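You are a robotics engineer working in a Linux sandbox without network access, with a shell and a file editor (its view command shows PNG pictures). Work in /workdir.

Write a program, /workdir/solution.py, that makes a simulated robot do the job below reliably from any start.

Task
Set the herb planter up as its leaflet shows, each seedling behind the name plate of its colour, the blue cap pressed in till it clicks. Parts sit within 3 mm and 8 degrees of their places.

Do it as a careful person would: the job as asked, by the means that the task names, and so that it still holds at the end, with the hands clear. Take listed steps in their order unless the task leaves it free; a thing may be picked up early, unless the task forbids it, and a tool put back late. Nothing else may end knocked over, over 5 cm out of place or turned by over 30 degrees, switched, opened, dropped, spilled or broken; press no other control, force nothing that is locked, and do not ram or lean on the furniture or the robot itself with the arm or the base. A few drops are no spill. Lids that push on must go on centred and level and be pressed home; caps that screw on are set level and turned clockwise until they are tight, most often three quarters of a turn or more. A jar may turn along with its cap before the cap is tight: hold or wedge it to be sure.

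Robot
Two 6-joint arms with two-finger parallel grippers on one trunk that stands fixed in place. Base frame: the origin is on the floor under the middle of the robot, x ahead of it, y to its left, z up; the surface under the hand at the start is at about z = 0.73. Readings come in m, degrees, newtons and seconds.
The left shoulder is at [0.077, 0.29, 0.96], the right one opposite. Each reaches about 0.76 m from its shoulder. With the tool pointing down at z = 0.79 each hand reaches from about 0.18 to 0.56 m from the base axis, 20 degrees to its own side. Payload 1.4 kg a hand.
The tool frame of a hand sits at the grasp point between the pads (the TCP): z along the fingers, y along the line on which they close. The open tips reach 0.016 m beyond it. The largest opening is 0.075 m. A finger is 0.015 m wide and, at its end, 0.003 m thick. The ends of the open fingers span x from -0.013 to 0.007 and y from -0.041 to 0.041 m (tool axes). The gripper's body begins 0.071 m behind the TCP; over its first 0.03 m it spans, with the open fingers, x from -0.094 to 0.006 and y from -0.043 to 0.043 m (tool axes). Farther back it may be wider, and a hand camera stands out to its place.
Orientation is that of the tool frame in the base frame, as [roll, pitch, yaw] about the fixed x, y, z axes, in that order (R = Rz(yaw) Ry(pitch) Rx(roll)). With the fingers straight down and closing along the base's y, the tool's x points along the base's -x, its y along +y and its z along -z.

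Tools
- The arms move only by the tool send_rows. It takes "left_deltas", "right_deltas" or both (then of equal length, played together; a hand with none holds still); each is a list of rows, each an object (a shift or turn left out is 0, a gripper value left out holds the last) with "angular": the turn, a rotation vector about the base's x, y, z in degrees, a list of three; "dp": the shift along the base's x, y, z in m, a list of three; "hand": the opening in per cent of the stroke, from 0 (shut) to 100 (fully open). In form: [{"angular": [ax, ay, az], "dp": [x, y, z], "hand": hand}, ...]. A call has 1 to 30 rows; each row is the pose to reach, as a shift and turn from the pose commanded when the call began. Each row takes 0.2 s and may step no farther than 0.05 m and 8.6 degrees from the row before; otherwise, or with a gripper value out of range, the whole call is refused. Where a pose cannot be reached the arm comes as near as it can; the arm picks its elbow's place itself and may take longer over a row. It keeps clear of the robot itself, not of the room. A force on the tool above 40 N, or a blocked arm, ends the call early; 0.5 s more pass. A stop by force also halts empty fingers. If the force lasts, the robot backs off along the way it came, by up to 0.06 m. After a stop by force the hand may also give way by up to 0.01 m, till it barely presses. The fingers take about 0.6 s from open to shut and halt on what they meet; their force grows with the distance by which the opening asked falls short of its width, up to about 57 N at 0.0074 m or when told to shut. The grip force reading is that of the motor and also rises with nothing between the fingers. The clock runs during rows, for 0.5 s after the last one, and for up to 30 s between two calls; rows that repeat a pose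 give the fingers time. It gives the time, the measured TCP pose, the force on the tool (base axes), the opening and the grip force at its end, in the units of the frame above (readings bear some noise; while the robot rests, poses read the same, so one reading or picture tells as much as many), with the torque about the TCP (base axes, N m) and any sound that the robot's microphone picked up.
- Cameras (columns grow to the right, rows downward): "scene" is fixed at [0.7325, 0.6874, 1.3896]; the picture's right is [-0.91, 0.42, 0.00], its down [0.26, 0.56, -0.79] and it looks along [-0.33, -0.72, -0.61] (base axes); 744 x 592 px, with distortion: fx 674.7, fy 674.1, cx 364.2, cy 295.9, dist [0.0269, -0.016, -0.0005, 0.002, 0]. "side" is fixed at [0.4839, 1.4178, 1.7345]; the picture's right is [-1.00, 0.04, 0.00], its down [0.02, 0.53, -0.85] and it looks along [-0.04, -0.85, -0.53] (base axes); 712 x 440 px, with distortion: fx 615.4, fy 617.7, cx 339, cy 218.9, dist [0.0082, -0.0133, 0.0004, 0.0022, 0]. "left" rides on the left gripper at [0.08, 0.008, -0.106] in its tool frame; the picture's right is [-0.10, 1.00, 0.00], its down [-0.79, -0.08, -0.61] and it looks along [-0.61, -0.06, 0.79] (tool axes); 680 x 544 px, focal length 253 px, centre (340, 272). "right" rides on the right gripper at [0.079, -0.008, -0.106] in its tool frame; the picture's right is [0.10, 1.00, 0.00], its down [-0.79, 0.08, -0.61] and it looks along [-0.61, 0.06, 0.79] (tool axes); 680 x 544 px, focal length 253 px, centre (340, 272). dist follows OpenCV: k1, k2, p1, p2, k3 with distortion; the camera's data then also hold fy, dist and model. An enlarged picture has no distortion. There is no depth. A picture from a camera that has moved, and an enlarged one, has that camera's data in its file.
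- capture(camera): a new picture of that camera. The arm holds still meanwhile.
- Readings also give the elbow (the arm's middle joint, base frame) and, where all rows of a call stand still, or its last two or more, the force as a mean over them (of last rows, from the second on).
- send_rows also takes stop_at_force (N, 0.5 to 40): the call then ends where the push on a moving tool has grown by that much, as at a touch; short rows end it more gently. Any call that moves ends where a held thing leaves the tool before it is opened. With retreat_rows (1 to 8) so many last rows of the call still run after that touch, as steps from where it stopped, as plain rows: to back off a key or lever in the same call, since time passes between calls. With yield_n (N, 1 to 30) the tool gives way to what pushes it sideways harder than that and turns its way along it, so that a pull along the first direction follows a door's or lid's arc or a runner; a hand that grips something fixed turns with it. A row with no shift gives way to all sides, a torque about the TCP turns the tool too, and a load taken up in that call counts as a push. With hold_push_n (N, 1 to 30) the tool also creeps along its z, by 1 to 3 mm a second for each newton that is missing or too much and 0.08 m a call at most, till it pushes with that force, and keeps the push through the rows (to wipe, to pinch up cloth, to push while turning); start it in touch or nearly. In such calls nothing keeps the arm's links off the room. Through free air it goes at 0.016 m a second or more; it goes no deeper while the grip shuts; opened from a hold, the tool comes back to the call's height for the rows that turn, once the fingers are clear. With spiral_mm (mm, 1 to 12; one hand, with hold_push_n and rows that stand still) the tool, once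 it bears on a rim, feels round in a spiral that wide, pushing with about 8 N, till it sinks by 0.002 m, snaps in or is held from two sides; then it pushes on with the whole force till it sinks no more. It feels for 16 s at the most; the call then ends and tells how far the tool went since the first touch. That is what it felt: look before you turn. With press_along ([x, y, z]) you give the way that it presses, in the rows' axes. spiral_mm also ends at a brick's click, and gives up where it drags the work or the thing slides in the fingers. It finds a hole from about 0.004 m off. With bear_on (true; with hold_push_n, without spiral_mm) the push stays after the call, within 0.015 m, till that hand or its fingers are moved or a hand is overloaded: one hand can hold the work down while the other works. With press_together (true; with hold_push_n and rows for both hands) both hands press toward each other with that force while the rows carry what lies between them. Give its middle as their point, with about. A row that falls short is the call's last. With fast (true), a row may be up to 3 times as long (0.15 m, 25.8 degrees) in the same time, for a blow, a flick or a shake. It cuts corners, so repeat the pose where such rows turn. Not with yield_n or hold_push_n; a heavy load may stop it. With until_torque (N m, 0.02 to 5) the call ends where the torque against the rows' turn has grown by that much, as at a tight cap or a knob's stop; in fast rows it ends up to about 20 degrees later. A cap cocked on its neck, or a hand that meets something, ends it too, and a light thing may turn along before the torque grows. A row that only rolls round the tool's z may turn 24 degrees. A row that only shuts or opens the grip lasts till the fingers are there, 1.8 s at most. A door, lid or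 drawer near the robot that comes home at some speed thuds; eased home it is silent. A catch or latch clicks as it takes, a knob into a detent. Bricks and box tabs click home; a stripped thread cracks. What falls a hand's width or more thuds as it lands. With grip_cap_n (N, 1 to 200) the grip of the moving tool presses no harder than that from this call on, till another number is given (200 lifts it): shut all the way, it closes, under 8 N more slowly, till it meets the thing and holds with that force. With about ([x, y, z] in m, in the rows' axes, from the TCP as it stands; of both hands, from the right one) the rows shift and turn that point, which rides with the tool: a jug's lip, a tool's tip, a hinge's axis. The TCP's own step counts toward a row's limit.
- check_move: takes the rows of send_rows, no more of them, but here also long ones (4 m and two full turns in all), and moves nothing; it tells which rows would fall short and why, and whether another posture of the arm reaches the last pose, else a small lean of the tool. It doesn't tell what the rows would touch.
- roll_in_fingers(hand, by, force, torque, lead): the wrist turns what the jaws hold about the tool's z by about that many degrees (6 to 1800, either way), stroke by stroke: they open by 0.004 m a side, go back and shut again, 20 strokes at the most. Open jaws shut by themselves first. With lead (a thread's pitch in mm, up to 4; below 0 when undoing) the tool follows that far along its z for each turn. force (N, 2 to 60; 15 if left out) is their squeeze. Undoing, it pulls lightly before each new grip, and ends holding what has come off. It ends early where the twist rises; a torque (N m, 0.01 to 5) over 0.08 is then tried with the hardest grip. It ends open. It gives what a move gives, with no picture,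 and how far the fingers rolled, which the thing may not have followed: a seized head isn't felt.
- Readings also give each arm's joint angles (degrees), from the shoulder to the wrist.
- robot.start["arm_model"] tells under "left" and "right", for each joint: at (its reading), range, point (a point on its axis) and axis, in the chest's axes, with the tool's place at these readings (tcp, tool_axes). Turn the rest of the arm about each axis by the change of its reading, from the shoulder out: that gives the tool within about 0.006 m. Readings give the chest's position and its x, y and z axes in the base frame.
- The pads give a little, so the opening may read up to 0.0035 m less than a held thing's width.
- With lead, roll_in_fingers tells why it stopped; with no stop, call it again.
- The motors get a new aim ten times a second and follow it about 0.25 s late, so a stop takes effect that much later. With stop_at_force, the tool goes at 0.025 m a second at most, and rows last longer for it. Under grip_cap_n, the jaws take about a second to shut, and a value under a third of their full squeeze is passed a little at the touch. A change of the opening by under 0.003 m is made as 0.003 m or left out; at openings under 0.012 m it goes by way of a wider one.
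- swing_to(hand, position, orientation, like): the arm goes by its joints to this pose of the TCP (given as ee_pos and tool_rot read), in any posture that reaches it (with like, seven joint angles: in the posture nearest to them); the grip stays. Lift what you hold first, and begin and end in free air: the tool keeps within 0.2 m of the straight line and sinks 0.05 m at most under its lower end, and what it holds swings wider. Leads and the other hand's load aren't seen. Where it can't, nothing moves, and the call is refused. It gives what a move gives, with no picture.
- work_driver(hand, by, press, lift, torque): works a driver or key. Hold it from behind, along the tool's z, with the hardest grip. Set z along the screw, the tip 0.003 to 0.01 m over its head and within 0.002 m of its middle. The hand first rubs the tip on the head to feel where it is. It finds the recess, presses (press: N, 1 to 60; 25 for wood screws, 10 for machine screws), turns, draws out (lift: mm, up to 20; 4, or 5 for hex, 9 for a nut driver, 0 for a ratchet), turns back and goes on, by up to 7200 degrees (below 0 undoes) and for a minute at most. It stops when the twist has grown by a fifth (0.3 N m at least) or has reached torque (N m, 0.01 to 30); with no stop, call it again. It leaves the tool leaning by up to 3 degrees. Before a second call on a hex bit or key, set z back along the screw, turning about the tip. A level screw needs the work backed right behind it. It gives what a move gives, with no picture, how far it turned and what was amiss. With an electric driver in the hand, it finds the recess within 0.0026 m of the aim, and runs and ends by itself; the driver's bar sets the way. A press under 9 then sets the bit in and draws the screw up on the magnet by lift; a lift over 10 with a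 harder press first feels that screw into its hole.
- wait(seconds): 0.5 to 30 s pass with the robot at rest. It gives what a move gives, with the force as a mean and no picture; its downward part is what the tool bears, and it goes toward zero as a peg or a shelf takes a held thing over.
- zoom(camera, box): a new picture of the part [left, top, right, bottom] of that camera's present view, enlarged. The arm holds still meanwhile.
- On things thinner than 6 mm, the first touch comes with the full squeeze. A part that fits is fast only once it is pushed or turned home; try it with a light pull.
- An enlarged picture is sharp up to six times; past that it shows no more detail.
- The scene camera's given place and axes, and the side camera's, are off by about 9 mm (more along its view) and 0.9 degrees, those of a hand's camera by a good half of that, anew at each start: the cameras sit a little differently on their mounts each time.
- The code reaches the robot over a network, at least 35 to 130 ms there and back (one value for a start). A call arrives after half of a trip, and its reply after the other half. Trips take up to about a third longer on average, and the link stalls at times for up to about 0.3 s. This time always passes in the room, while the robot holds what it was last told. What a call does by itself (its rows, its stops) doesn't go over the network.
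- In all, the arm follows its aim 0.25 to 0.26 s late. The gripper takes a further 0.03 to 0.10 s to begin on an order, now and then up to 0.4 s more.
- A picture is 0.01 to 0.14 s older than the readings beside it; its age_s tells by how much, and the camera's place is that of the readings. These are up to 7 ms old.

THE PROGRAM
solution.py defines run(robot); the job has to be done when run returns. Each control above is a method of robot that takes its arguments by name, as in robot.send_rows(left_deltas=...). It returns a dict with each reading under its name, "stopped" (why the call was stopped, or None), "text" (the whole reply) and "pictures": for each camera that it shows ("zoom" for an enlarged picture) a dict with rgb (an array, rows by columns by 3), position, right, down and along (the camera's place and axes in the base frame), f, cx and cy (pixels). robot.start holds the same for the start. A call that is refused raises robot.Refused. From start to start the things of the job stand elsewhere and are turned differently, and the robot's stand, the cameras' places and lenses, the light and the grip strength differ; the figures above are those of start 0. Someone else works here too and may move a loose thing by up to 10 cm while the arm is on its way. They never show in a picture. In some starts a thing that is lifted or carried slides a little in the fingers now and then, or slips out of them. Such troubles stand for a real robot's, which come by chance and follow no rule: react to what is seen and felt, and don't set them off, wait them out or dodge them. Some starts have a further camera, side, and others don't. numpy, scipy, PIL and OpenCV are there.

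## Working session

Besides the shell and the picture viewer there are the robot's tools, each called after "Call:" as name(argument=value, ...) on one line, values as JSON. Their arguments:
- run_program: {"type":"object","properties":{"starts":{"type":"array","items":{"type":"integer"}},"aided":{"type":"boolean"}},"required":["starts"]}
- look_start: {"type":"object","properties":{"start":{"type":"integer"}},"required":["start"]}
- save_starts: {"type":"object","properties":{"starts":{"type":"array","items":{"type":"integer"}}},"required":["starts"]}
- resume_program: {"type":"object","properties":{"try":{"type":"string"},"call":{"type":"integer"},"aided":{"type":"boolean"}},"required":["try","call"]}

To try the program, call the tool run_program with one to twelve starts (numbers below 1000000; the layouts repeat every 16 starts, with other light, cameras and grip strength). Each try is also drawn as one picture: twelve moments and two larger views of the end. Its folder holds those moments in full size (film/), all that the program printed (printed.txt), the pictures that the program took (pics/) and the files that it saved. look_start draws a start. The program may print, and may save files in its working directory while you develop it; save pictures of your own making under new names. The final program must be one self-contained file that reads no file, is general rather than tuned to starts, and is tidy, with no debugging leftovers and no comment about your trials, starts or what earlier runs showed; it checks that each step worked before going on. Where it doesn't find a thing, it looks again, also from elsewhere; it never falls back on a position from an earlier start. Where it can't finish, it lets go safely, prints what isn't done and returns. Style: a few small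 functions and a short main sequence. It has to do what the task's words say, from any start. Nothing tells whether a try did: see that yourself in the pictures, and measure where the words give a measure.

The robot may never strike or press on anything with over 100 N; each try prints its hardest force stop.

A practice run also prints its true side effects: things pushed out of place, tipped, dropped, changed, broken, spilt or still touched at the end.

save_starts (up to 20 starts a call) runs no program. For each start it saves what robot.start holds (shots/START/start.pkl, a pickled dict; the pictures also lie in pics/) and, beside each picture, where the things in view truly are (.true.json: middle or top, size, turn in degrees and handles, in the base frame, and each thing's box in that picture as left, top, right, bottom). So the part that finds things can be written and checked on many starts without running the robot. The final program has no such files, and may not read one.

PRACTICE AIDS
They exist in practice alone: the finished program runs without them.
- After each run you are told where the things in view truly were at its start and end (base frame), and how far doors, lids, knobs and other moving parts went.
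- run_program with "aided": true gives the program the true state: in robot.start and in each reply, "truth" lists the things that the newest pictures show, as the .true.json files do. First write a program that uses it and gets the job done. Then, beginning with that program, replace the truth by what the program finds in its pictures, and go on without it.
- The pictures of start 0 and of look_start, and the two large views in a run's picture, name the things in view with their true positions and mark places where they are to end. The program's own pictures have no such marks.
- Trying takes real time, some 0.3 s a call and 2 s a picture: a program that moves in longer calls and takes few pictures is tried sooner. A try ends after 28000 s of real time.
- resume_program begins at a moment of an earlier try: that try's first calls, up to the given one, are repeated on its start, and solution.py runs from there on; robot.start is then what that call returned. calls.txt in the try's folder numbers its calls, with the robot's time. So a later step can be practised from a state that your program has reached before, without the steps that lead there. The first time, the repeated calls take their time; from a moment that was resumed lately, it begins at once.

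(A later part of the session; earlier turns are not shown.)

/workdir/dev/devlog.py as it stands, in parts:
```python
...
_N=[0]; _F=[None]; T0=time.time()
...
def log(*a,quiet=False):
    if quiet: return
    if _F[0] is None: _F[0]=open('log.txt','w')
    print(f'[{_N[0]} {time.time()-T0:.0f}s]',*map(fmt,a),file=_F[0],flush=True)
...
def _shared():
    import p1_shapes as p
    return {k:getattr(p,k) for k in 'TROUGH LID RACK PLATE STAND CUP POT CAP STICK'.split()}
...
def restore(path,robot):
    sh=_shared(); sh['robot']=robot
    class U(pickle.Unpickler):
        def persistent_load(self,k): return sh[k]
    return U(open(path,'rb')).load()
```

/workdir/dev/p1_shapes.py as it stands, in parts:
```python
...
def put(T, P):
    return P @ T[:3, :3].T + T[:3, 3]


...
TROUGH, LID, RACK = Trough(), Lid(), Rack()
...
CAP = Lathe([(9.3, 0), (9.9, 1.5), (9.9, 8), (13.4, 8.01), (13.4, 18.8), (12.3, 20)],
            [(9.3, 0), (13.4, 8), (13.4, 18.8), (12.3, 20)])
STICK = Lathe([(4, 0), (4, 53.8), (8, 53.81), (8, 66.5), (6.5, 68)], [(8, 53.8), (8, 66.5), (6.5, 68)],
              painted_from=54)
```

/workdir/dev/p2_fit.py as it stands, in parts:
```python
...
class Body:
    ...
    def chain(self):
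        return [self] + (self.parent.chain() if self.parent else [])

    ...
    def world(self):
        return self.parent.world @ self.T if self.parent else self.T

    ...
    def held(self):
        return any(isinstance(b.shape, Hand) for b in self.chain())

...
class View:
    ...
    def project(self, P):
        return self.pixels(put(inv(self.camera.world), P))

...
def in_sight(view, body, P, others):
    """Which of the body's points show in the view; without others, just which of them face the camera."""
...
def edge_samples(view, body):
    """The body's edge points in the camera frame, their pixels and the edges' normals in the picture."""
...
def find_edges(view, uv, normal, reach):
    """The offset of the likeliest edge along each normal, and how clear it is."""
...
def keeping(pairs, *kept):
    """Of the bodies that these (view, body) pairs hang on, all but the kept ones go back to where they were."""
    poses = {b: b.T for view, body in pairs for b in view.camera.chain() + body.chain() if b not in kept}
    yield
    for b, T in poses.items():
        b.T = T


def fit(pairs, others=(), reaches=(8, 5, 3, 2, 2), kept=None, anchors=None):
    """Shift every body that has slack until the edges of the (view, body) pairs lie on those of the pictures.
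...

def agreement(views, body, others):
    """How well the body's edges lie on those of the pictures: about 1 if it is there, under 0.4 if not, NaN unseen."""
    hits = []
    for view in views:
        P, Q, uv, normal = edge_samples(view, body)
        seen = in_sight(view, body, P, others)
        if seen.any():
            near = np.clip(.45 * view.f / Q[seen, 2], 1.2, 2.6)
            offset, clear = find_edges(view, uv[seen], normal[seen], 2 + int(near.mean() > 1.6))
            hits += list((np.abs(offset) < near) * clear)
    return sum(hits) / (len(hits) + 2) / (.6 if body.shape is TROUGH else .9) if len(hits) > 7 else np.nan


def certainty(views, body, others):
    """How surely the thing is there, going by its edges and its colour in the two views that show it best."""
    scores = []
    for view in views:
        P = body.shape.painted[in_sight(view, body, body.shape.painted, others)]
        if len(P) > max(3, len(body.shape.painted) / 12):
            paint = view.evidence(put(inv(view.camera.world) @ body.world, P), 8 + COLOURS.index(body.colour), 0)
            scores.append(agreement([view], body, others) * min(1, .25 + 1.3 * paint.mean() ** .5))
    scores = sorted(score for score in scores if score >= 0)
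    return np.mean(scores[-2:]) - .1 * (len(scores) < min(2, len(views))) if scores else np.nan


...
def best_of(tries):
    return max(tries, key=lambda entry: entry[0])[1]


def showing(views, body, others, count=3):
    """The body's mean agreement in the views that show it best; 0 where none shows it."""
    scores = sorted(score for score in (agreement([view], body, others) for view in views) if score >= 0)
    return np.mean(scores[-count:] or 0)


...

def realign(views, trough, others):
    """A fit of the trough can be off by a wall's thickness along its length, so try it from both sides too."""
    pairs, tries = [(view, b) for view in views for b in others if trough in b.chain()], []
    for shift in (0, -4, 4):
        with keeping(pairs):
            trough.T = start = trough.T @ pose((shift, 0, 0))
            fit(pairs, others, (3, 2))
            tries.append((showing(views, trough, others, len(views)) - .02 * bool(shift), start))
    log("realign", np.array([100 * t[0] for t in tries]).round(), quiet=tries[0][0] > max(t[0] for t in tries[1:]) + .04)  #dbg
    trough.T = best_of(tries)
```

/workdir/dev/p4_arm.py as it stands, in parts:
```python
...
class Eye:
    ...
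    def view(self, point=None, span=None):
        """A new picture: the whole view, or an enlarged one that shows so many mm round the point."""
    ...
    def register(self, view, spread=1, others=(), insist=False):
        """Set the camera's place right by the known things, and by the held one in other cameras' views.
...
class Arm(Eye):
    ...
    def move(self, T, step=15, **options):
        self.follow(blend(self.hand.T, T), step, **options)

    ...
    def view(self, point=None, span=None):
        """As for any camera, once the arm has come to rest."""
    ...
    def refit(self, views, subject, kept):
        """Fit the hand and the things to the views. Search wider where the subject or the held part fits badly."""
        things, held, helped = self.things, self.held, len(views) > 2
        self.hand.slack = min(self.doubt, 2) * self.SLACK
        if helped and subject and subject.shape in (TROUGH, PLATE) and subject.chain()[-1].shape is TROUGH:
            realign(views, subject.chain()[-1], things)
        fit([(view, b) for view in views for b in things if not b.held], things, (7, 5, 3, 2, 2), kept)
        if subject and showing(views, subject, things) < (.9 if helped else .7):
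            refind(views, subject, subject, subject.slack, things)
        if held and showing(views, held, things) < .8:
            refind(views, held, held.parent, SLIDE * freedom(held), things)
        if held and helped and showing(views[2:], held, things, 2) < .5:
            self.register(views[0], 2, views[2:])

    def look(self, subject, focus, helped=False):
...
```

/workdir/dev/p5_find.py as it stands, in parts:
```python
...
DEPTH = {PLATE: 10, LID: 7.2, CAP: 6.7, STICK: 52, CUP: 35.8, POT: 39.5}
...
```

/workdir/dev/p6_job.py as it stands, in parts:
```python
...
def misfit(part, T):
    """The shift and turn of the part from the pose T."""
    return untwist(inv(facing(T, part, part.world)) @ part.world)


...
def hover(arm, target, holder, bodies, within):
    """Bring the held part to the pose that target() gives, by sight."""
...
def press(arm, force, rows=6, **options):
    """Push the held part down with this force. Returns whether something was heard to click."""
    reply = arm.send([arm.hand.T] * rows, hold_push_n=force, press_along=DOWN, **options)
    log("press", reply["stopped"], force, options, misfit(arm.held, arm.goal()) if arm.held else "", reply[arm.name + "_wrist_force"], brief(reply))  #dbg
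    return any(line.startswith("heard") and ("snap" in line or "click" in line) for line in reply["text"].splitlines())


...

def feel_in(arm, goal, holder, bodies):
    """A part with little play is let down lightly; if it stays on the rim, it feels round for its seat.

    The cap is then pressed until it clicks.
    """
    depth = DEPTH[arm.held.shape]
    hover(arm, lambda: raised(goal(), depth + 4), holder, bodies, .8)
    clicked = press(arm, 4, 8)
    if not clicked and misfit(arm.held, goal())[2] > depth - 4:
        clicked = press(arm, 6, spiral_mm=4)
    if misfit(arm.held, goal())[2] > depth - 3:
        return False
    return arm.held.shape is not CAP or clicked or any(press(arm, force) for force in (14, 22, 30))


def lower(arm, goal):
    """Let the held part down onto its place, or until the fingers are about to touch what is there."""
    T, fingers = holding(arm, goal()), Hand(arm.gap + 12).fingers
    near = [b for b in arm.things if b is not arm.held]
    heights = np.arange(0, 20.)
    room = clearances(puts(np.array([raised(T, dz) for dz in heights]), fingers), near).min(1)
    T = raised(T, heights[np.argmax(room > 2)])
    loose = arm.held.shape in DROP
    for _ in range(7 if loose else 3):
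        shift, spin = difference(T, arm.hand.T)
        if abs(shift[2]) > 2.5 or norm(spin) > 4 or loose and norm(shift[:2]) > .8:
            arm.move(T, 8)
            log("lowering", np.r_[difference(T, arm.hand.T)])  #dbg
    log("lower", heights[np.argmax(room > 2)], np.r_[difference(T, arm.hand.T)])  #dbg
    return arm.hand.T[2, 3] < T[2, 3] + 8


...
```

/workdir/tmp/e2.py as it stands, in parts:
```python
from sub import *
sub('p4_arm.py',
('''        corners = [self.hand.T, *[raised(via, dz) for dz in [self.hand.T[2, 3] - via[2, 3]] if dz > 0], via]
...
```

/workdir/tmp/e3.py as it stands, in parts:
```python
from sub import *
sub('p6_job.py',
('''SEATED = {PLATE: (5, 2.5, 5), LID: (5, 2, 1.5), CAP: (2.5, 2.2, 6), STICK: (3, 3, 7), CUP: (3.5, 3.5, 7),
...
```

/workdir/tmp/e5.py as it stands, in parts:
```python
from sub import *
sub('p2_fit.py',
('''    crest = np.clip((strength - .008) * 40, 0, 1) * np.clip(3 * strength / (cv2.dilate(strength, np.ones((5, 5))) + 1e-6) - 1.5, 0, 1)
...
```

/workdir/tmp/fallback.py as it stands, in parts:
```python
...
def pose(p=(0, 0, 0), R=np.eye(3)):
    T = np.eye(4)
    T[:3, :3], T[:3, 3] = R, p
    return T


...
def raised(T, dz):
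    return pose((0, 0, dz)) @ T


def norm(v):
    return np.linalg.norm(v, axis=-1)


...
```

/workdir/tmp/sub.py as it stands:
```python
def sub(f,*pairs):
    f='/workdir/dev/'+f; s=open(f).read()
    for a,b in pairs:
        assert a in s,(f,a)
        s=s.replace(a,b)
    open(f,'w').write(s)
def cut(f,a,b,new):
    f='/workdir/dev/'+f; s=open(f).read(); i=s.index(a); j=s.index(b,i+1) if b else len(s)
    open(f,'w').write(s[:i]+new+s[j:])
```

View /workdir/runs/067_start303/o046.jpg

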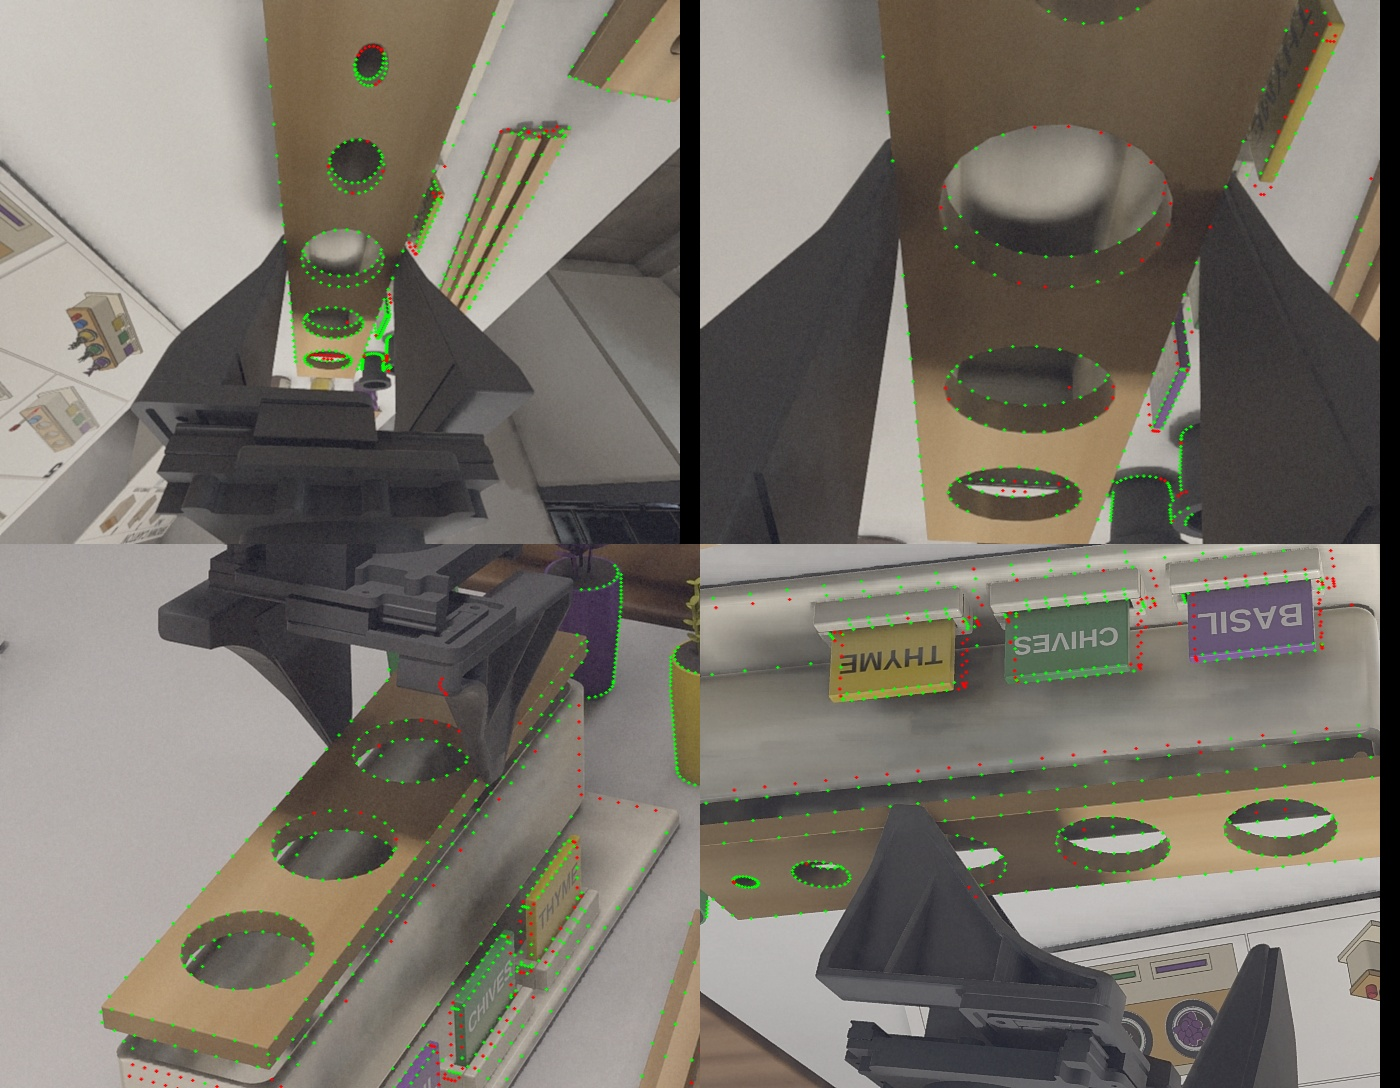

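```bash
cd /workdir/tmp; cat > e4.py <<'EOF'
from sub import *
cut('p2_fit.py','def agreement(views, body, others):','def certainty(views, body, others):','''def hits(view, body, others, shift=None):
    """How clearly the picture has an edge at each edge sample that shows; with a shift, at those that it would move."""
    P, Q, uv, normal = edge_samples(view, body)
    seen = in_sight(view, body, P, others)
    if shift is not None:
        seen &= np.abs(((view.project(put(body.world, P) + shift) - uv) * normal).sum(1)) > 4
    if not seen.any():
        return []
    near = np.clip(.45 * view.f / Q[seen, 2], 1.2, 2.6)
    offset, clear = find_edges(view, uv[seen], normal[seen], 2 + int(near.mean() > 1.6))
    return list((np.abs(offset) < near) * clear)


def agreement(views, body, others):
    """How well the body's edges lie on those of the pictures: about 1 if it is there, under 0.4 if not, NaN unseen."""
    found = [hit for view in views for hit in hits(view, body, others)]
    return sum(found) / (len(found) + 2) / (.6 if body.shape is TROUGH else .9) if len(found) > 7 else np.nan


''')
s=open('../dev/p2_fit.py').read()
s=s[:s.index('def realign(')]+'''def realign(views, mover, step, counts, others):
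    """A fit may settle on the wrong one of two parallel edges, so try it from so many steps either way too."""
    pairs, tries = [(view, b) for view in views for b in others if mover in b.chain()], []
    for count in (0, *counts):
        with keeping(pairs):
            mover.T = start = mover.T @ pose(count * step @ mover.world[:3, :3])
            fit(pairs, others, (3, 2))
            found = [hit for view, b in pairs for hit in hits(view, b, others, step)]
            tries.append((sum(found) / (len(found) + 10) - .05 * bool(count), start))
    log("realign", mover.name, np.array([100 * t[0] for t in tries]).round(), len(found), quiet=tries[0][0] > max(t[0] for t in tries[1:]) + .1)  #dbg
    mover.T = best_of(tries)
'''
open('../dev/p2_fit.py','w').write(s)
sub('p4_arm.py',
('''            realign(views, subject.chain()[-1], things)
''','''            trough = subject.chain()[-1]
            dump("trough", self, views)  #dbg
            realign(views, trough, 4 * trough.world[:3, 0], (-1, 1), things)
'''),
('''            self.register(views[0], 2, views[2:])
''','''            dump("held", self, views)  #dbg
            self.register(views[0], 2, views[2:])
        if held and helped and showing(views[2:], held, things, 2) < .5:  # its own camera cannot tell how far it is
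            sight = (self.hand.T - self.camera.world)[:3, 3]
            realign(views, held.parent, 3 * sight / norm(sight), (-3, -2, -1, 1, 2, 3), things)
'''))
cut('p6_job.py','def feel_in(','def lower(','''def feel_in(arm, goal, holder, bodies):
    """A part with little play is let down lightly. The cap is then pressed until it clicks.

    If the lid or the cap stays on the rim, it feels round for its seat. The long dipstick would only lean over.
    """
    shape, depth = arm.held.shape, DEPTH[arm.held.shape]
    hover(arm, lambda: raised(goal(), depth + 4), holder, bodies, .8)
    clicked = press(arm, 4, 30 if shape is STICK else 8)
    if shape is not STICK and not clicked and misfit(arm.held, goal())[2] > depth - 4:
        clicked = press(arm, 6, spiral_mm=4)
    if misfit(arm.held, goal())[2] > min(depth - 3, 20):
        return False
    return shape is not CAP or clicked or any(press(arm, force) for force in (14, 22, 30))


''')
open('../dev/devlog.py','a').write('''_D=[0]
def dump(tag,arm,views):
    import os,copy
    if not os.path.exists('/workdir/dev/dump.txt'): return
    _D[0]+=1; sh={id(v):k for k,v in _shared().items()}; vs=[]
    for v in views: w=copy.copy(v); w.pyramid=[]; w.soft=None; vs.append(w)
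    class P(pickle.Pickler):
        def persistent_id(self,o): return sh.get(id(o))
    with open(f'd{_N[0]+1:03d}_{_D[0]}_{tag}.pkl','wb') as f: P(f).dump((vs,arm.things,arm.hand,arm.camera,arm.held))
def undump(path):
    r=restore(path,None)
    for v in r[0]: v.soft=cv2.GaussianBlur(v.rgb.astype(np.float32),(0,0),.8)+25
    return r
''')
EOF
cat sub.py; python3 e4.py; cd ../dev; python3 -c "import p6_job"; grep -n "^def hits" -A22 p2_fit.py | head -30; grep -n "def feel_in" -B3 -A20 p6_job.py | tail -9; touch dump.txt noside.txt
```

```text
def sub(f,*pairs):
    f='/workdir/dev/'+f; s=open(f).read()
    for a,b in pairs:
        assert a in s,(f,a)
        s=s.replace(a,b)
    open(f,'w').write(s)
def cut(f,a,b,new):
    f='/workdir/dev/'+f; s=open(f).read(); i=s.index(a); j=s.index(b,i+1) if b else len(s)
    open(f,'w').write(s[:i]+new+s[j:])
208:def hits(view, body, others, shift=None):
209-    """How clearly the picture has an edge at each edge sample that shows; with a shift, at those that it would move."""
210-    P, Q, uv, normal = edge_samples(view, body)
211-    seen = in_sight(view, body, P, others)
212-    if shift is not None:
213-        seen &= np.abs(((view.project(put(body.world, P) + shift) - uv) * normal).sum(1)) > 4
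214-    if not seen.any():
215-        return []
216-    near = np.clip(.45 * view.f / Q[seen, 2], 1.2, 2.6)
217-    offset, clear = find_edges(view, uv[seen], normal[seen], 2 + int(near.mean() > 1.6))
218-    return list((np.abs(offset) < near) * clear)
219-
220-
221-def agreement(views, body, others):
222-    """How well the body's edges lie on those of the pictures: about 1 if it is there, under 0.4 if not, NaN unseen."""
223-    found = [hit for view in views for hit in hits(view, body, others)]
224-    return sum(found) / (len(found) + 2) / (.6 if body.shape is TROUGH else .9) if len(found) > 7 else np.nan
225-
226-
227-def certainty(views, body, others):
228-    """How surely the thing is there, going by its edges and its colour in the two views that show it best."""
229-    scores = []
230-    for view in views:
162-    return shape is not CAP or clicked or any(press(arm, force) for force in (14, 22, 30))
163-
164-
165-def lower(arm, goal):
166-    """Let the held part down onto its place, or until the fingers are about to touch what is there."""
167-    T, fingers = holding(arm, goal()), Hand(arm.gap + 12).fingers
168-    near = [b for b in arm.things if b is not arm.held]
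169-    heights = np.arange(0, 20.)
170-    room = clearances(puts(np.array([raised(T, dz) for dz in heights]), fingers), near).min(1)
```

Call:
run_program(starts=[302,303,307,309,317,318])

```text
start 302: the program ran to its end; ended at 727 s after 635 calls; force stops 0; side effects: none; picture: runs/068_start302/film.png
truly, at the start (base frame, m): planter lid middle [0.63, 0.162, 0.738], turned 161.0 degrees; growing cup middle [0.321, 0.142, 0.752], turned -22.0 degrees; basil seedling middle [0.677, -0.07, 0.772], turned 136.0 degrees; basil name plate middle [0.431, -0.077, 0.754], turned -40.0 degrees; growing cup middle [0.398, 0.315, 0.752], turned 107.0 degrees; chives seedling middle [0.723, -0.026, 0.772], turned 45.0 degrees; chives name plate middle [0.317, 0.02, 0.754], turned -40.0 degrees; growing cup middle [0.268, 0.22, 0.752], turned -89.0 degrees; thyme seedling middle [0.618, -0.116, 0.772], turned -16.0 degrees; thyme name plate middle [0.374, -0.029, 0.754], turned -40.0 degrees; dipstick middle [0.522, -0.172, 0.77], turned -50.0 degrees; filler cap middle [0.58, -0.226, 0.74], turned -65.0 degrees; plum jar middle [0.187, 0.265, 0.753], turned -63.0 degrees; lemon jar middle [0.247, 0.325, 0.753], turned -45.0 degrees; fig jar middle [0.308, 0.385, 0.753], turned -27.0 degrees; cherry jar middle [0.127, 0.325, 0.753], turned -72.0 degrees
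truly, at the end (base frame, m): planter lid middle [0.532, 0.05, 0.793], turned -45.0 degrees; growing cup middle [0.512, 0.069, 0.787], turned -34.0 degrees; basil seedling middle [0.467, 0.114, 0.811], turned 149.0 degrees; basil name plate middle [0.427, 0.076, 0.756], turned -45.0 degrees; growing cup middle [0.466, 0.115, 0.787], turned 61.0 degrees; chives seedling middle [0.512, 0.069, 0.811], turned 57.0 degrees; chives name plate middle [0.473, 0.032, 0.756], turned -45.0 degrees; growing cup middle [0.558, 0.025, 0.787], turned -151.0 degrees; thyme seedling middle [0.558, 0.026, 0.811], turned 8.0 degrees; thyme name plate middle [0.518, -0.014, 0.756], turned -45.0 degrees; dipstick middle [0.615, -0.032, 0.783], turned -40.0 degrees; filler cap middle [0.593, -0.011, 0.804], turned -60.0 degrees; address label middle [0.368, 0.495, 0.805], turned -45.0 degrees; fig jar middle [0.308, 0.385, 0.753], turned -27.0 degrees; lemon jar middle [0.247, 0.325, 0.753], turned -45.0 degrees; lime jar middle [0.247, 0.445, 0.753], turned -36.0 degrees
The planter is set up.

start 303: the program ran to its end; ended at 798 s after 720 calls; force stops 0; side effects: none; picture: runs/068_start303/film.png
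truly, at the start (base frame, m): planter lid middle [0.593, -0.086, 0.738], turned -144.0 degrees; growing cup middle [0.541, 0.181, 0.752], turned 42.0 degrees; basil seedling middle [0.32, -0.205, 0.772], turned -107.0 degrees; basil name plate middle [0.355, 0.014, 0.754], turned -126.0 degrees; growing cup middle [0.773, 0.079, 0.752], turned -21.0 degrees; chives seedling middle [0.388, -0.218, 0.772], turned 148.0 degrees; chives name plate middle [0.442, 0.136, 0.754], turned -126.0 degrees; growing cup middle [0.606, 0.213, 0.752], turned 44.0 degrees; thyme seedling middle [0.301, -0.119, 0.772], turned -156.0 degrees; thyme name plate middle [0.398, 0.075, 0.754], turned -126.0 degrees; dipstick middle [0.288, -0.032, 0.77], turned -137.0 degrees; filler cap middle [0.225, -0.115, 0.74], turned -26.0 degrees; dipstick block middle [0.288, -0.032, 0.744], turned -137.0 degrees; label rack middle [0.398, 0.075, 0.738], turned -126.0 degrees; planter trough middle [0.464, -0.026, 0.761], turned -135.0 degrees; wooden tray middle [0.17, -0.339, 0.747], turned -135.0 degrees
truly, at the end (base frame, m): planter lid middle [0.474, -0.036, 0.793], turned -135.0 degrees; growing cup middle [0.494, -0.017, 0.787], turned 18.0 degrees; basil seedling middle [0.539, 0.029, 0.811], turned -71.0 degrees; basil name plate middle [0.501, 0.068, 0.756], turned -136.0 degrees; growing cup middle [0.448, -0.062, 0.787], turned -69.0 degrees; chives seedling middle [0.494, -0.017, 0.811], turned 173.0 degrees; chives name plate middle [0.455, 0.022, 0.756], turned -135.0 degrees; growing cup middle [0.539, 0.028, 0.787], turned 44.0 degrees; thyme seedling middle [0.448, -0.062, 0.811], turned -168.0 degrees; thyme name plate middle [0.411, -0.022, 0.756], turned -135.0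 degrees; dipstick middle [0.391, -0.119, 0.783], turned -149.0 degrees; filler cap middle [0.413, -0.097, 0.804], turned -87.0 degrees; wooden tray middle [0.17, -0.339, 0.747], turned -135.0 degrees; label rack middle [0.401, 0.073, 0.738], turned -125.0 degrees; dipstick block middle [0.29, -0.03, 0.744], turned -137.0 degrees; planter trough middle [0.464, -0.026, 0.761], turned -135.0 degrees
Looking again, as the arm did not get where it was sent.
The planter is set up.

start 307: the program ran to its end; ended at 980 s after 887 calls; force stops 0; side effects: none; picture: runs/068_start307/film.png
truly, at the start (base frame, m): planter lid middle [0.583, 0.15, 0.738], turned -46.0 degrees; growing cup middle [0.295, 0.153, 0.752], turned -88.0 degrees; basil seedling middle [0.712, -0.113, 0.772], turned -75.0 degrees; basil name plate middle [0.467, -0.102, 0.754], turned -45.0 degrees; growing cup middle [0.413, 0.315, 0.752], turned -113.0 degrees; chives seedling middle [0.753, -0.066, 0.772], turned -87.0 degrees; chives name plate middle [0.361, 0.003, 0.754], turned -45.0 degrees; growing cup middle [0.739, 0.132, 0.752], turned 137.0 degrees; thyme seedling middle [0.609, -0.131, 0.772], turned -30.0 degrees; thyme name plate middle [0.414, -0.05, 0.754], turned -45.0 degrees; dipstick middle [0.521, -0.165, 0.77], turned -30.0 degrees; filler cap middle [0.52, -0.082, 0.74], turned -34.0 degrees; lemon jar middle [0.247, 0.325, 0.753], turned -45.0 degrees; plum jar middle [0.187, 0.265, 0.753], turned -63.0 degrees; planter trough middle [0.52, 0.04, 0.761], turned -45.0 degrees; fig jar middle [0.308, 0.385, 0.753], turned -27.0 degrees
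truly, at the end (base frame, m): planter lid middle [0.53, 0.05, 0.793], turned -45.0 degrees; growing cup middle [0.556, 0.024, 0.787], turned -73.0 degrees; basil seedling middle [0.465, 0.115, 0.811], turned -28.0 degrees; basil name plate middle [0.428, 0.077, 0.756], turned -45.0 degrees; growing cup middle [0.467, 0.115, 0.787], turned -158.0 degrees; chives seedling middle [0.511, 0.07, 0.811], turned -32.0 degrees; chives name plate middle [0.472, 0.031, 0.756], turned -45.0 degrees; growing cup middle [0.511, 0.071, 0.787], turned 100.0 degrees; thyme seedling middle [0.557, 0.025, 0.811], turned -6.0 degrees; thyme name plate middle [0.518, -0.014, 0.756], turned -45.0 degrees; dipstick middle [0.613, -0.032, 0.783], turned -20.0 degrees; filler cap middle [0.591, -0.011, 0.804], turned -30.0 degrees; address label middle [0.368, 0.495, 0.805], turned -45.0 degrees; fig jar middle [0.308, 0.385, 0.753], turned -27.0 degrees; lemon jar middle [0.247, 0.325, 0.753], turned -45.0 degrees; lime jar middle [0.247, 0.445, 0.753], turned -36.0 degrees
Looking again, as the chives plate does not go in.
The planter is set up.

start 309: the program ran to its end; ended at 940 s after 787 calls; force stops 0; side effects: none; picture: runs/068_start309/film.png
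truly, at the start (base frame, m): planter lid middle [0.488, 0.14, 0.738], turned -136.0 degrees; growing cup middle [0.32, -0.002, 0.752], turned -160.0 degrees; basil seedling middle [0.702, -0.198, 0.772], turned -37.0 degrees; basil name plate middle [0.509, -0.192, 0.754], turned -41.0 degrees; growing cup middle [0.48, 0.243, 0.752], turned -37.0 degrees; chives seedling middle [0.786, -0.102, 0.772], turned -20.0 degrees; chives name plate middle [0.396, -0.093, 0.754], turned -41.0 degrees; growing cup middle [0.359, 0.132, 0.752], turned 147.0 degrees; thyme seedling middle [0.656, -0.238, 0.772], turned -130.0 degrees; thyme name plate middle [0.453, -0.143, 0.754], turned -41.0 degrees; dipstick middle [0.546, -0.275, 0.77], turned -62.0 degrees; filler cap middle [0.622, -0.324, 0.74], turned -32.0 degrees; plum jar middle [0.223, 0.159, 0.753], turned -63.0 degrees; lemon jar middle [0.283, 0.219, 0.753], turned -45.0 degrees; cherry jar middle [0.163, 0.219, 0.753], turned -72.0 degrees; apricot jar middle [0.223, 0.279, 0.753], turned -54.0 degrees
truly, at the end (base frame, m): planter lid middle [0.567, -0.056, 0.793], turned -45.0 degrees; growing cup middle [0.547, -0.037, 0.787], turned -159.0 degrees; basil seedling middle [0.502, 0.008, 0.811], turned -14.0 degrees; basil name plate middle [0.463, -0.029, 0.756], turned -45.0 degrees; growing cup middle [0.592, -0.083, 0.787], turned -61.0 degrees; chives seedling middle [0.548, -0.036, 0.811], turned 65.0 degrees; chives name plate middle [0.508, -0.075, 0.756], turned -45.0 degrees; growing cup middle [0.501, 0.008, 0.787], turned 123.0 degrees; thyme seedling middle [0.594, -0.083, 0.811], turned -106.0 degrees; thyme name plate middle [0.554, -0.12, 0.756], turned -45.0 degrees; dipstick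 middle [0.65, -0.138, 0.783], turned -60.0 degrees; filler cap middle [0.628, -0.117, 0.804], turned -33.0 degrees; address label middle [0.403, 0.389, 0.805], turned -45.0 degrees; fig jar middle [0.343, 0.279, 0.753], turned -27.0 degrees; lime jar middle [0.283, 0.339, 0.753], turned -36.0 degrees; label feeder middle [0.421, 0.407, 0.767], turned -45.0 degrees
The planter is set up.

start 317: the program ran to its end; ended at 835 s after 691 calls; force stops 0; side effects: none; picture: runs/068_start317/film.png
truly, at the start (base frame, m): planter lid middle [0.585, -0.151, 0.738], turned 36.0 degrees; growing cup middle [0.599, 0.225, 0.752], turned -54.0 degrees; basil seedling middle [0.317, -0.216, 0.772], turned -138.0 degrees; basil name plate middle [0.366, 0.035, 0.754], turned -137.0 degrees; growing cup middle [0.695, 0.111, 0.752], turned -116.0 degrees; chives seedling middle [0.368, -0.192, 0.772], turned -148.0 degrees; chives name plate middle [0.475, 0.138, 0.754], turned -137.0 degrees; growing cup middle [0.747, 0.019, 0.752], turned 21.0 degrees; thyme seedling middle [0.319, -0.135, 0.772], turned -150.0 degrees; thyme name plate middle [0.421, 0.087, 0.754], turned -137.0 degrees; dipstick middle [0.272, -0.048, 0.77], turned -130.0 degrees; filler cap middle [0.246, -0.138, 0.74], turned -155.0 degrees; dipstick block middle [0.272, -0.048, 0.744], turned -130.0 degrees; planter trough middle [0.464, -0.026, 0.761], turned -135.0 degrees; label rack middle [0.421, 0.087, 0.738], turned -137.0 degrees; wooden tray middle [0.17, -0.339, 0.747], turned -135.0 degrees
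truly, at the end (base frame, m): planter lid middle [0.474, -0.035, 0.793], turned -135.0 degrees; growing cup middle [0.449, -0.061, 0.787], turned -56.0 degrees; basil seedling middle [0.54, 0.029, 0.811], turned -104.0 degrees; basil name plate middle [0.5, 0.067, 0.756], turned -135.0 degrees; growing cup middle [0.539, 0.029, 0.787], turned -128.0 degrees; chives seedling middle [0.494, -0.016, 0.811], turned -133.0 degrees; chives name plate middle [0.455, 0.022, 0.756], turned -135.0 degrees; growing cup middle [0.494, -0.016, 0.787], turned 6.0 degrees; thyme seedling middle [0.449, -0.061, 0.811], turned -162.0 degrees; thyme name plate middle [0.41, -0.023, 0.756], turned -135.0 degrees; dipstick middle [0.392, -0.118, 0.783], turned -142.0 degrees; filler cap middle [0.414, -0.096, 0.804], turned 144.0 degrees; wooden tray middle [0.17, -0.339, 0.747], turned -135.0 degrees; label rack middle [0.422, 0.086, 0.738], turned -136.0 degrees; dipstick block middle [0.275, -0.044, 0.744], turned -130.0 degrees; planter trough middle [0.464, -0.026, 0.761], turned -135.0 degrees
The planter is set up.

start 318: the program ran to its end; ended at 764 s after 683 calls; force stops 0; side effects: none; picture: runs/068_start318/film.png
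truly, at the start (base frame, m): planter lid middle [0.63, 0.162, 0.738], turned 161.0 degrees; growing cup middle [0.321, 0.142, 0.752], turned -22.0 degrees; basil seedling middle [0.677, -0.07, 0.772], turned 136.0 degrees; basil name plate middle [0.431, -0.077, 0.754], turned -40.0 degrees; growing cup middle [0.398, 0.315, 0.752], turned 107.0 degrees; chives seedling middle [0.723, -0.026, 0.772], turned 45.0 degrees; chives name plate middle [0.317, 0.02, 0.754], turned -40.0 degrees; growing cup middle [0.268, 0.22, 0.752], turned -89.0 degrees; thyme seedling middle [0.618, -0.116, 0.772], turned -16.0 degrees; thyme name plate middle [0.374, -0.029, 0.754], turned -40.0 degrees; dipstick middle [0.522, -0.172, 0.77], turned -50.0 degrees; filler cap middle [0.58, -0.226, 0.74], turned -65.0 degrees; lemon jar middle [0.247, 0.325, 0.753], turned -45.0 degrees; plum jar middle [0.187, 0.265, 0.753], turned -63.0 degrees; fig jar middle [0.308, 0.385, 0.753], turned -27.0 degrees; apricot jar middle [0.187, 0.385, 0.753], turned -54.0 degrees
truly, at the end (base frame, m): planter lid middle [0.532, 0.05, 0.793], turned -45.0 degrees; growing cup middle [0.512, 0.07, 0.787], turned -33.0 degrees; basil seedling middle [0.467, 0.114, 0.811], turned 149.0 degrees; basil name plate middle [0.428, 0.076, 0.756], turned -45.0 degrees; growing cup middle [0.468, 0.115, 0.787], turned 60.0 degrees; chives seedling middle [0.513, 0.069, 0.811], turned 27.0 degrees; chives name plate middle [0.474, 0.031, 0.756], turned -45.0 degrees; growing cup middle [0.557, 0.023, 0.787], turned -148.0 degrees; thyme seedling middle [0.558, 0.024, 0.811], turned -4.0 degrees; thyme name plate middle [0.519, -0.014, 0.756], turned -44.0 degrees; dipstick middle [0.615, -0.032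, 0.783], turned -39.0 degrees; filler cap middle [0.593, -0.011, 0.804], turned -60.0 degrees; address label middle [0.368, 0.495, 0.805], turned -45.0 degrees; fig jar middle [0.308, 0.385, 0.753], turned -27.0 degrees; lemon jar middle [0.247, 0.325, 0.753], turned -45.0 degrees; lime jar middle [0.247, 0.445, 0.753], turned -36.0 degrees
Looking again, as the fingers missed the chives seedling.
The planter is set up.
```

```bash
cd /workdir; grep -H "realign" runs/068_*/log.txt | cut -c10-100; ls runs/068_*/d*held* 2>/dev/null; grep -H "dipstick .* final" -A40 runs/068_*/log.txt | grep -m12 "press" | cut -c10-120; for r in 303 318; do echo == $r; grep -v moving runs/068_start$r/log.txt | grep -B9 -A8 TROUBLE | cut -c1-230; done
```

```text
start309/log.txt:[12 316s] realign trough [54. 46. 25.] 216
runs/068_start302/d011_6_held.pkl
runs/068_start302/d017_11_held.pkl
runs/068_start302/d035_19_held.pkl
runs/068_start303/d004_2_held.pkl
runs/068_start303/d005_4_held.pkl
runs/068_start303/d006_6_held.pkl
runs/068_start303/d030_19_held.pkl
runs/068_start303/d032_21_held.pkl
runs/068_start303/d039_24_held.pkl
runs/068_start307/d030_21_held.pkl
runs/068_start307/d037_26_held.pkl
runs/068_start307/d061_33_held.pkl
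runs/068_start307/d077_34_held.pkl
runs/068_start307/d078_35_held.pkl
runs/068_start307/d098_36_held.pkl
runs/068_start307/d107_37_held.pkl
runs/068_start309/d004_2_held.pkl
runs/068_start309/d024_16_held.pkl
runs/068_start309/d031_18_held.pkl
runs/068_start309/d032_19_held.pkl
runs/068_start309/d033_20_held.pkl
runs/068_start309/d052_27_held.pkl
runs/068_start309/d053_28_held.pkl
runs/068_start309/d058_29_held.pkl
runs/068_start309/d072_30_held.pkl
runs/068_start309/d074_31_held.pkl
runs/068_start309/d078_32_held.pkl
runs/068_start309/d095_33_held.pkl
runs/068_start317/d041_19_held.pkl
runs/068_start317/d057_21_held.pkl
runs/068_start317/d092_22_held.pkl
runs/068_start318/d058_18_held.pkl
runs/068_start318/d078_19_held.pkl
start302/log.txt-[41 618s] press None 4 {} [ 2.  -1.3 -0.5 -0.5 -0.1  0. ] [-7.4, 4.2, 5.5] 
start303/log.txt-[51 785s] press None 4 {} [ 0.7 -0.   5.7 -0.2  0.1 -0. ] [-0.7, -0.8, 2.8] 
start307/log.txt-[70 1090s] press None 4 {} [ 1.5 -1.9 -0.4 -0.7 -0.5 -0. ] [-7.9, 5.0, 6.1] 
start309/log.txt-[60 1004s] press None 4 {} [ 1.   0.3 -1.6 -0.  -0.2  0. ] [-7.0, -1.5, 6.5] 
start317/log.txt-[52 888s] press None 4 {} [ 0.  -0.2  6.5  0.1 -0.1 -0. ] [-0.3, -0.4, 2.2] 
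start318/log.txt-[44 645s] press None 4 {} [ 0.9 -0.9 -0.7 -0.2  0.1  0. ] [-5.4, 2.7, 6.8] 
== 303
[5 166s] slid on [11.2 -2.6  5.4] [-32.   -2.4  13.6]
[5 170s] slid on [14.  -3.   5.4] [-29.3  -2.7  13.2]
[5 173s] slid on [18.5 -4.5  5.3] [-24.9  -4.4  12.4]
[5 176s] slid in [23.4 -4.4  2.5] [-20.3  -4.3   7.6]
[5 178s] slid in [24.6 -3.2  0.9] [-19.1  -3.1   5.8]
[5 181s] lowering [-1.4 -3.   0.8 -0.5  0.2  0.4]
[5 181s] lower 0.00 [-1.4 -3.   0.8 -0.5  0.2  0.4]
[5 186s] refind thyme plate 0.54 0.52 [-2.3  0.   8.5  0.  22.4 -0. ]
[6 187s] slid seen [15.8 -4.8 10.4] [-28.2  -4.8  11.6] [ 0.1  0.1  1.4 -0.   0.6  0. ]
[6 193s] TROUBLE the arm did not get where it was sent
[6 196s] route 4 2 0.95 1039.55
[6 208s] refind basil plate 0.65 0.90 [-1.8 -4.  -0.  -0.   0.  -0.1]
[6 208s] refind chives plate 0.71 1.03 [-0.4 -4.  -0.   0.  -0.   0.6]
[7 209s] turn basil plate 0.74
[7 209s] turn chives plate 0.65
[7 210s] turn thyme plate 1.36
[7 210s] --- call 64 thyme plate
[7 225s] refind thyme plate 0.60 0.86 [-0.8 -0.1 -1.7  0.   5.5 -0. ]
== 318
[78 1043s] lower 3.00 [ 0.1  0.6  2.2 -0.1 -0.2 -0. ]
[79 1051s] before release [ 0.5 -0.5  5.3 -0.1  0.5  0. ] [-0.5 -1.6  0.5 -0.6  0.2  1.1]
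[80 1060s] placed [ 88. 105. 105. 100.] [ 0.6 -0.9 -0.1  0.   0.1 -0. ]
[80 1061s] turn chives seedling 7.37
[80 1061s] --- call 597 chives seedling
[80 1061s] chives seedling right final width 32 depth 6 [ 22.5 589.  -41.  120.8  -0.9   2.5] [ 40.7 455.6  -1.5 120.7   4.3   6.1]
[80 1061s] route 5 3 0.17 906.29
[81 1068s] pick 2 1.05 [-3.7  1.  60.8 -0.4  1.7 -0.6] [-0.1  2.4 -5.9  2.6 -0.9 -3.5]
[82 1074s] pick 2 1.06 [ 1.6  0.9 10.7  0.7 -1.4 -0.1] [-0.2  0.8 -5.5  1.8 -0.9 -3.3]
[82 1074s] TROUBLE the fingers missed the chives seedling
[82 1078s] route 4 2 0.52 1039.55
[83 1089s] turn chives seedling 11.61
[83 1089s] --- call 616 chives seedling
[83 1089s] chives seedling right final width 32 depth 6 [ 16.8 591.2 -60.5 118.3 -27.  -12. ] [ 40.6 442.3 -20.8 114.7   4.8   5.1]
[84 1097s] pick 2 1.06 [-2.1  1.  56.5 -1.3  1.2 -0.8] [ 0.3  2.  -4.7  2.6  0.4 -3.2]
[85 1102s] pick 2 0.91 [ 1.5  0.1  7.7  0.6 -0.8  0.3] [ 0.1  0.9 -4.9  1.9 -0.2 -3. ]
[86 1106s] pick 2 1.07 [-0.6 -1.  -2.5  0.3  0.   0.2] [ 0.   1.  -4.8  1.9 -0.4 -3.1]
[87 1110s] pick 2 1.07 [ 0.   0.2  0.4 -0.5  0.2  0.2] [ 0.   1.5 -4.2  2.3 -0.4 -3.2]
```

```bash
cd /workdir; grep -v moving runs/068_start307/log.txt | sed -n '/call .* chives plate/,/call .* \(basil\|thyme\) plate/p' | cut -c1-150 | head -80
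```

```text
[1 98s] --- call 17 chives plate
[1 98s] chives plate left final width 4 depth 10 [-47.  436.8 -19.6 170.5  -3.1  -1.1] [-35.7 505.9 -17.6 170.7  -1.3   9.4]
[2 126s] pick 2 0.97 [-7.8 -4.8 41.1  0.6 -0.9 -1.5] [ 0.7 -5.  -2.8 -0.8  2.   0.5]
[2 133s] refind chives plate 0.59 1.05 [-0.1  1.4 -0.   0.  -0.  -0.7]
[3 133s] pick 2 1.03 [ 2.3  0.8  2.2 -0.1 -0.5 -0.2] [ 0.9 -4.9 -2.2 -0.8  2.   0.7]
[4 140s] pick 2 1.03 [-0.5  1.1 -2.  -0.1  0.1  0.1] [ 0.9 -5.3 -2.5 -0.8  2.   0.5]
[4 145s] held 3.10 1.04 [-0.  -0.1 -0.   0.   0.  -0. ]
[5 162s] hover [-4.   0.9 21.6  0.1 -0.7 -0.3] 1.11 [ 98. 104.  71.  62.] [-0.1 -0.1 -0.5 -0.   0.7  0. ]
[6 175s] hover [ 1.8 -1.8 -1.5  0.2 -0.3  0. ] 1.14 [ 90. 103.  86.  75.] [-0.  -0.1 -0.6 -0.   0.8  0. ]
[7 188s] hover [-0.1  0.3  0.8 -0.1  0.4 -0. ] 1.13 [ 94. 104.  91.  81.] [ 0.2 -0.1 -1.  -0.   0.4  0. ]
[7 191s] slid down 1 [18.4  1.2  9.3] False
[7 194s] slid nudge 2.50 [18.4 -0.8  8. ]
[8 205s] hover [-0.2  1.   6.1  0.2  0.1 -0.1] 1.14 [ 96. 102.  89.  68.] [ 0.3 -0.  -1.1 -0.   0.2  0. ]
[9 216s] hover [-0.8 -1.6  0.2 -0.1 -0.4 -0.2] 1.14 [ 93. 104.  85.  77.] [ 0.3 -0.  -1.1 -0.   0.5  0. ]
[10 229s] hover [-0.6  0.3 -0.9 -0.   0.3  0.1] 1.15 [ 99. 103.  87.  77.] [ 0.3 -0.  -1.1 -0.   0.3  0. ]
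[10 232s] slid down 1 [18.3  1.7  9. ] False
[10 234s] slid nudge 2.50 [18.9 -0.2  8.1]
[11 245s] hover [-0.3 -2.   3.2  0.1  0.  -0.5] 1.15 [90. 98. 86. 69.] [ 0.4 -0.  -1.  -0.   0.   0. ]
[12 256s] hover [-0.1  0.5  2.5  0.3  0.   0.1] 1.15 [ 94. 100.  97.  72.] [ 0.3 -0.  -0.8 -0.   0.   0. ]
[12 260s] slid down 1 [17.7  2.6  9. ] False
[12 262s] slid nudge 2.50 [18.5 -0.1  7.7]
[13 272s] hover [-0.7 -0.5  7.7 -0.  -0.4 -0.2] 1.16 [ 98. 101.  94.  67.] [ 0.2 -0.  -1.1 -0.   0.5  0. ]
[14 286s] hover [-0.1  0.8 -0.3  0.2 -0.4 -0.1] 1.16 [ 96.  99. 103.  63.] [ 0.3 -0.  -1.2  0.   0.6  0. ]
[14 291s] slid down 1 [18.6  0.9  9. ] False
[14 295s] slid nudge 2.50 [18.3 -0.4  7.6]
[14 295s] TROUBLE the chives plate does not go in
[14 300s] route 5 3 1.96 1042.58
[15 317s] turn basil plate 0.89
[15 317s] turn chives plate 1.16
[15 317s] turn thyme plate 0.67
[15 317s] --- call 117 chives plate
[16 332s] hover [-1.3  7.1 16.7 -0.5 -0.3 -0.8] 1.13 [ 94. 104.  96.  67.] [ 0.3 -0.  -1.   0.   0.4  0. ]
[17 343s] hover [-0.2 -0.2 -1.1  0.2  0.5  0.2] 1.16 [100. 102.  95.  72.] [ 0.4 -0.  -1.   0.   0.3  0. ]
[17 345s] slid down 1 [18.8  0.8  5.3] False
[17 348s] slid on [19.5  0.2  4. ] [-24.   -0.   10.7]
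[17 350s] slid on [20.7 -0.1  4.1] [-22.8  -0.3  11. ]
[17 352s] slid on [22.2  0.1  5. ] [-21.3  -0.1  11.5]
[17 354s] slid in [22.6  0.8  2. ] [-21.    0.8   7.4]
[17 355s] slid in [22.9  0.7  0.5] [-20.8   0.7   5.8]
[17 357s] lowering [-1.1  0.2  0.4 -0.   0.4 -0.4]
[17 357s] lower 0.00 [-1.1  0.2  0.4 -0.   0.4 -0.4]
[18 364s] slid seen [21.4  0.6 -0. ] [-22.6   0.7   0.3] [ 0.6 -0.  -0.9  0.  -0.1  0. ]
[18 364s] lower 0.00 [-0.1 -0.7  0.1 -0.4 -0.1 -0.1]
[19 372s] placed [ 94. 104. 101.  99.] [-0.1  0.8 -0.2  0.2 -0.3 -0.4]
[19 372s] turn basil plate 0.89
[19 373s] turn thyme plate 0.67
[19 373s] --- call 151 thyme plate
```

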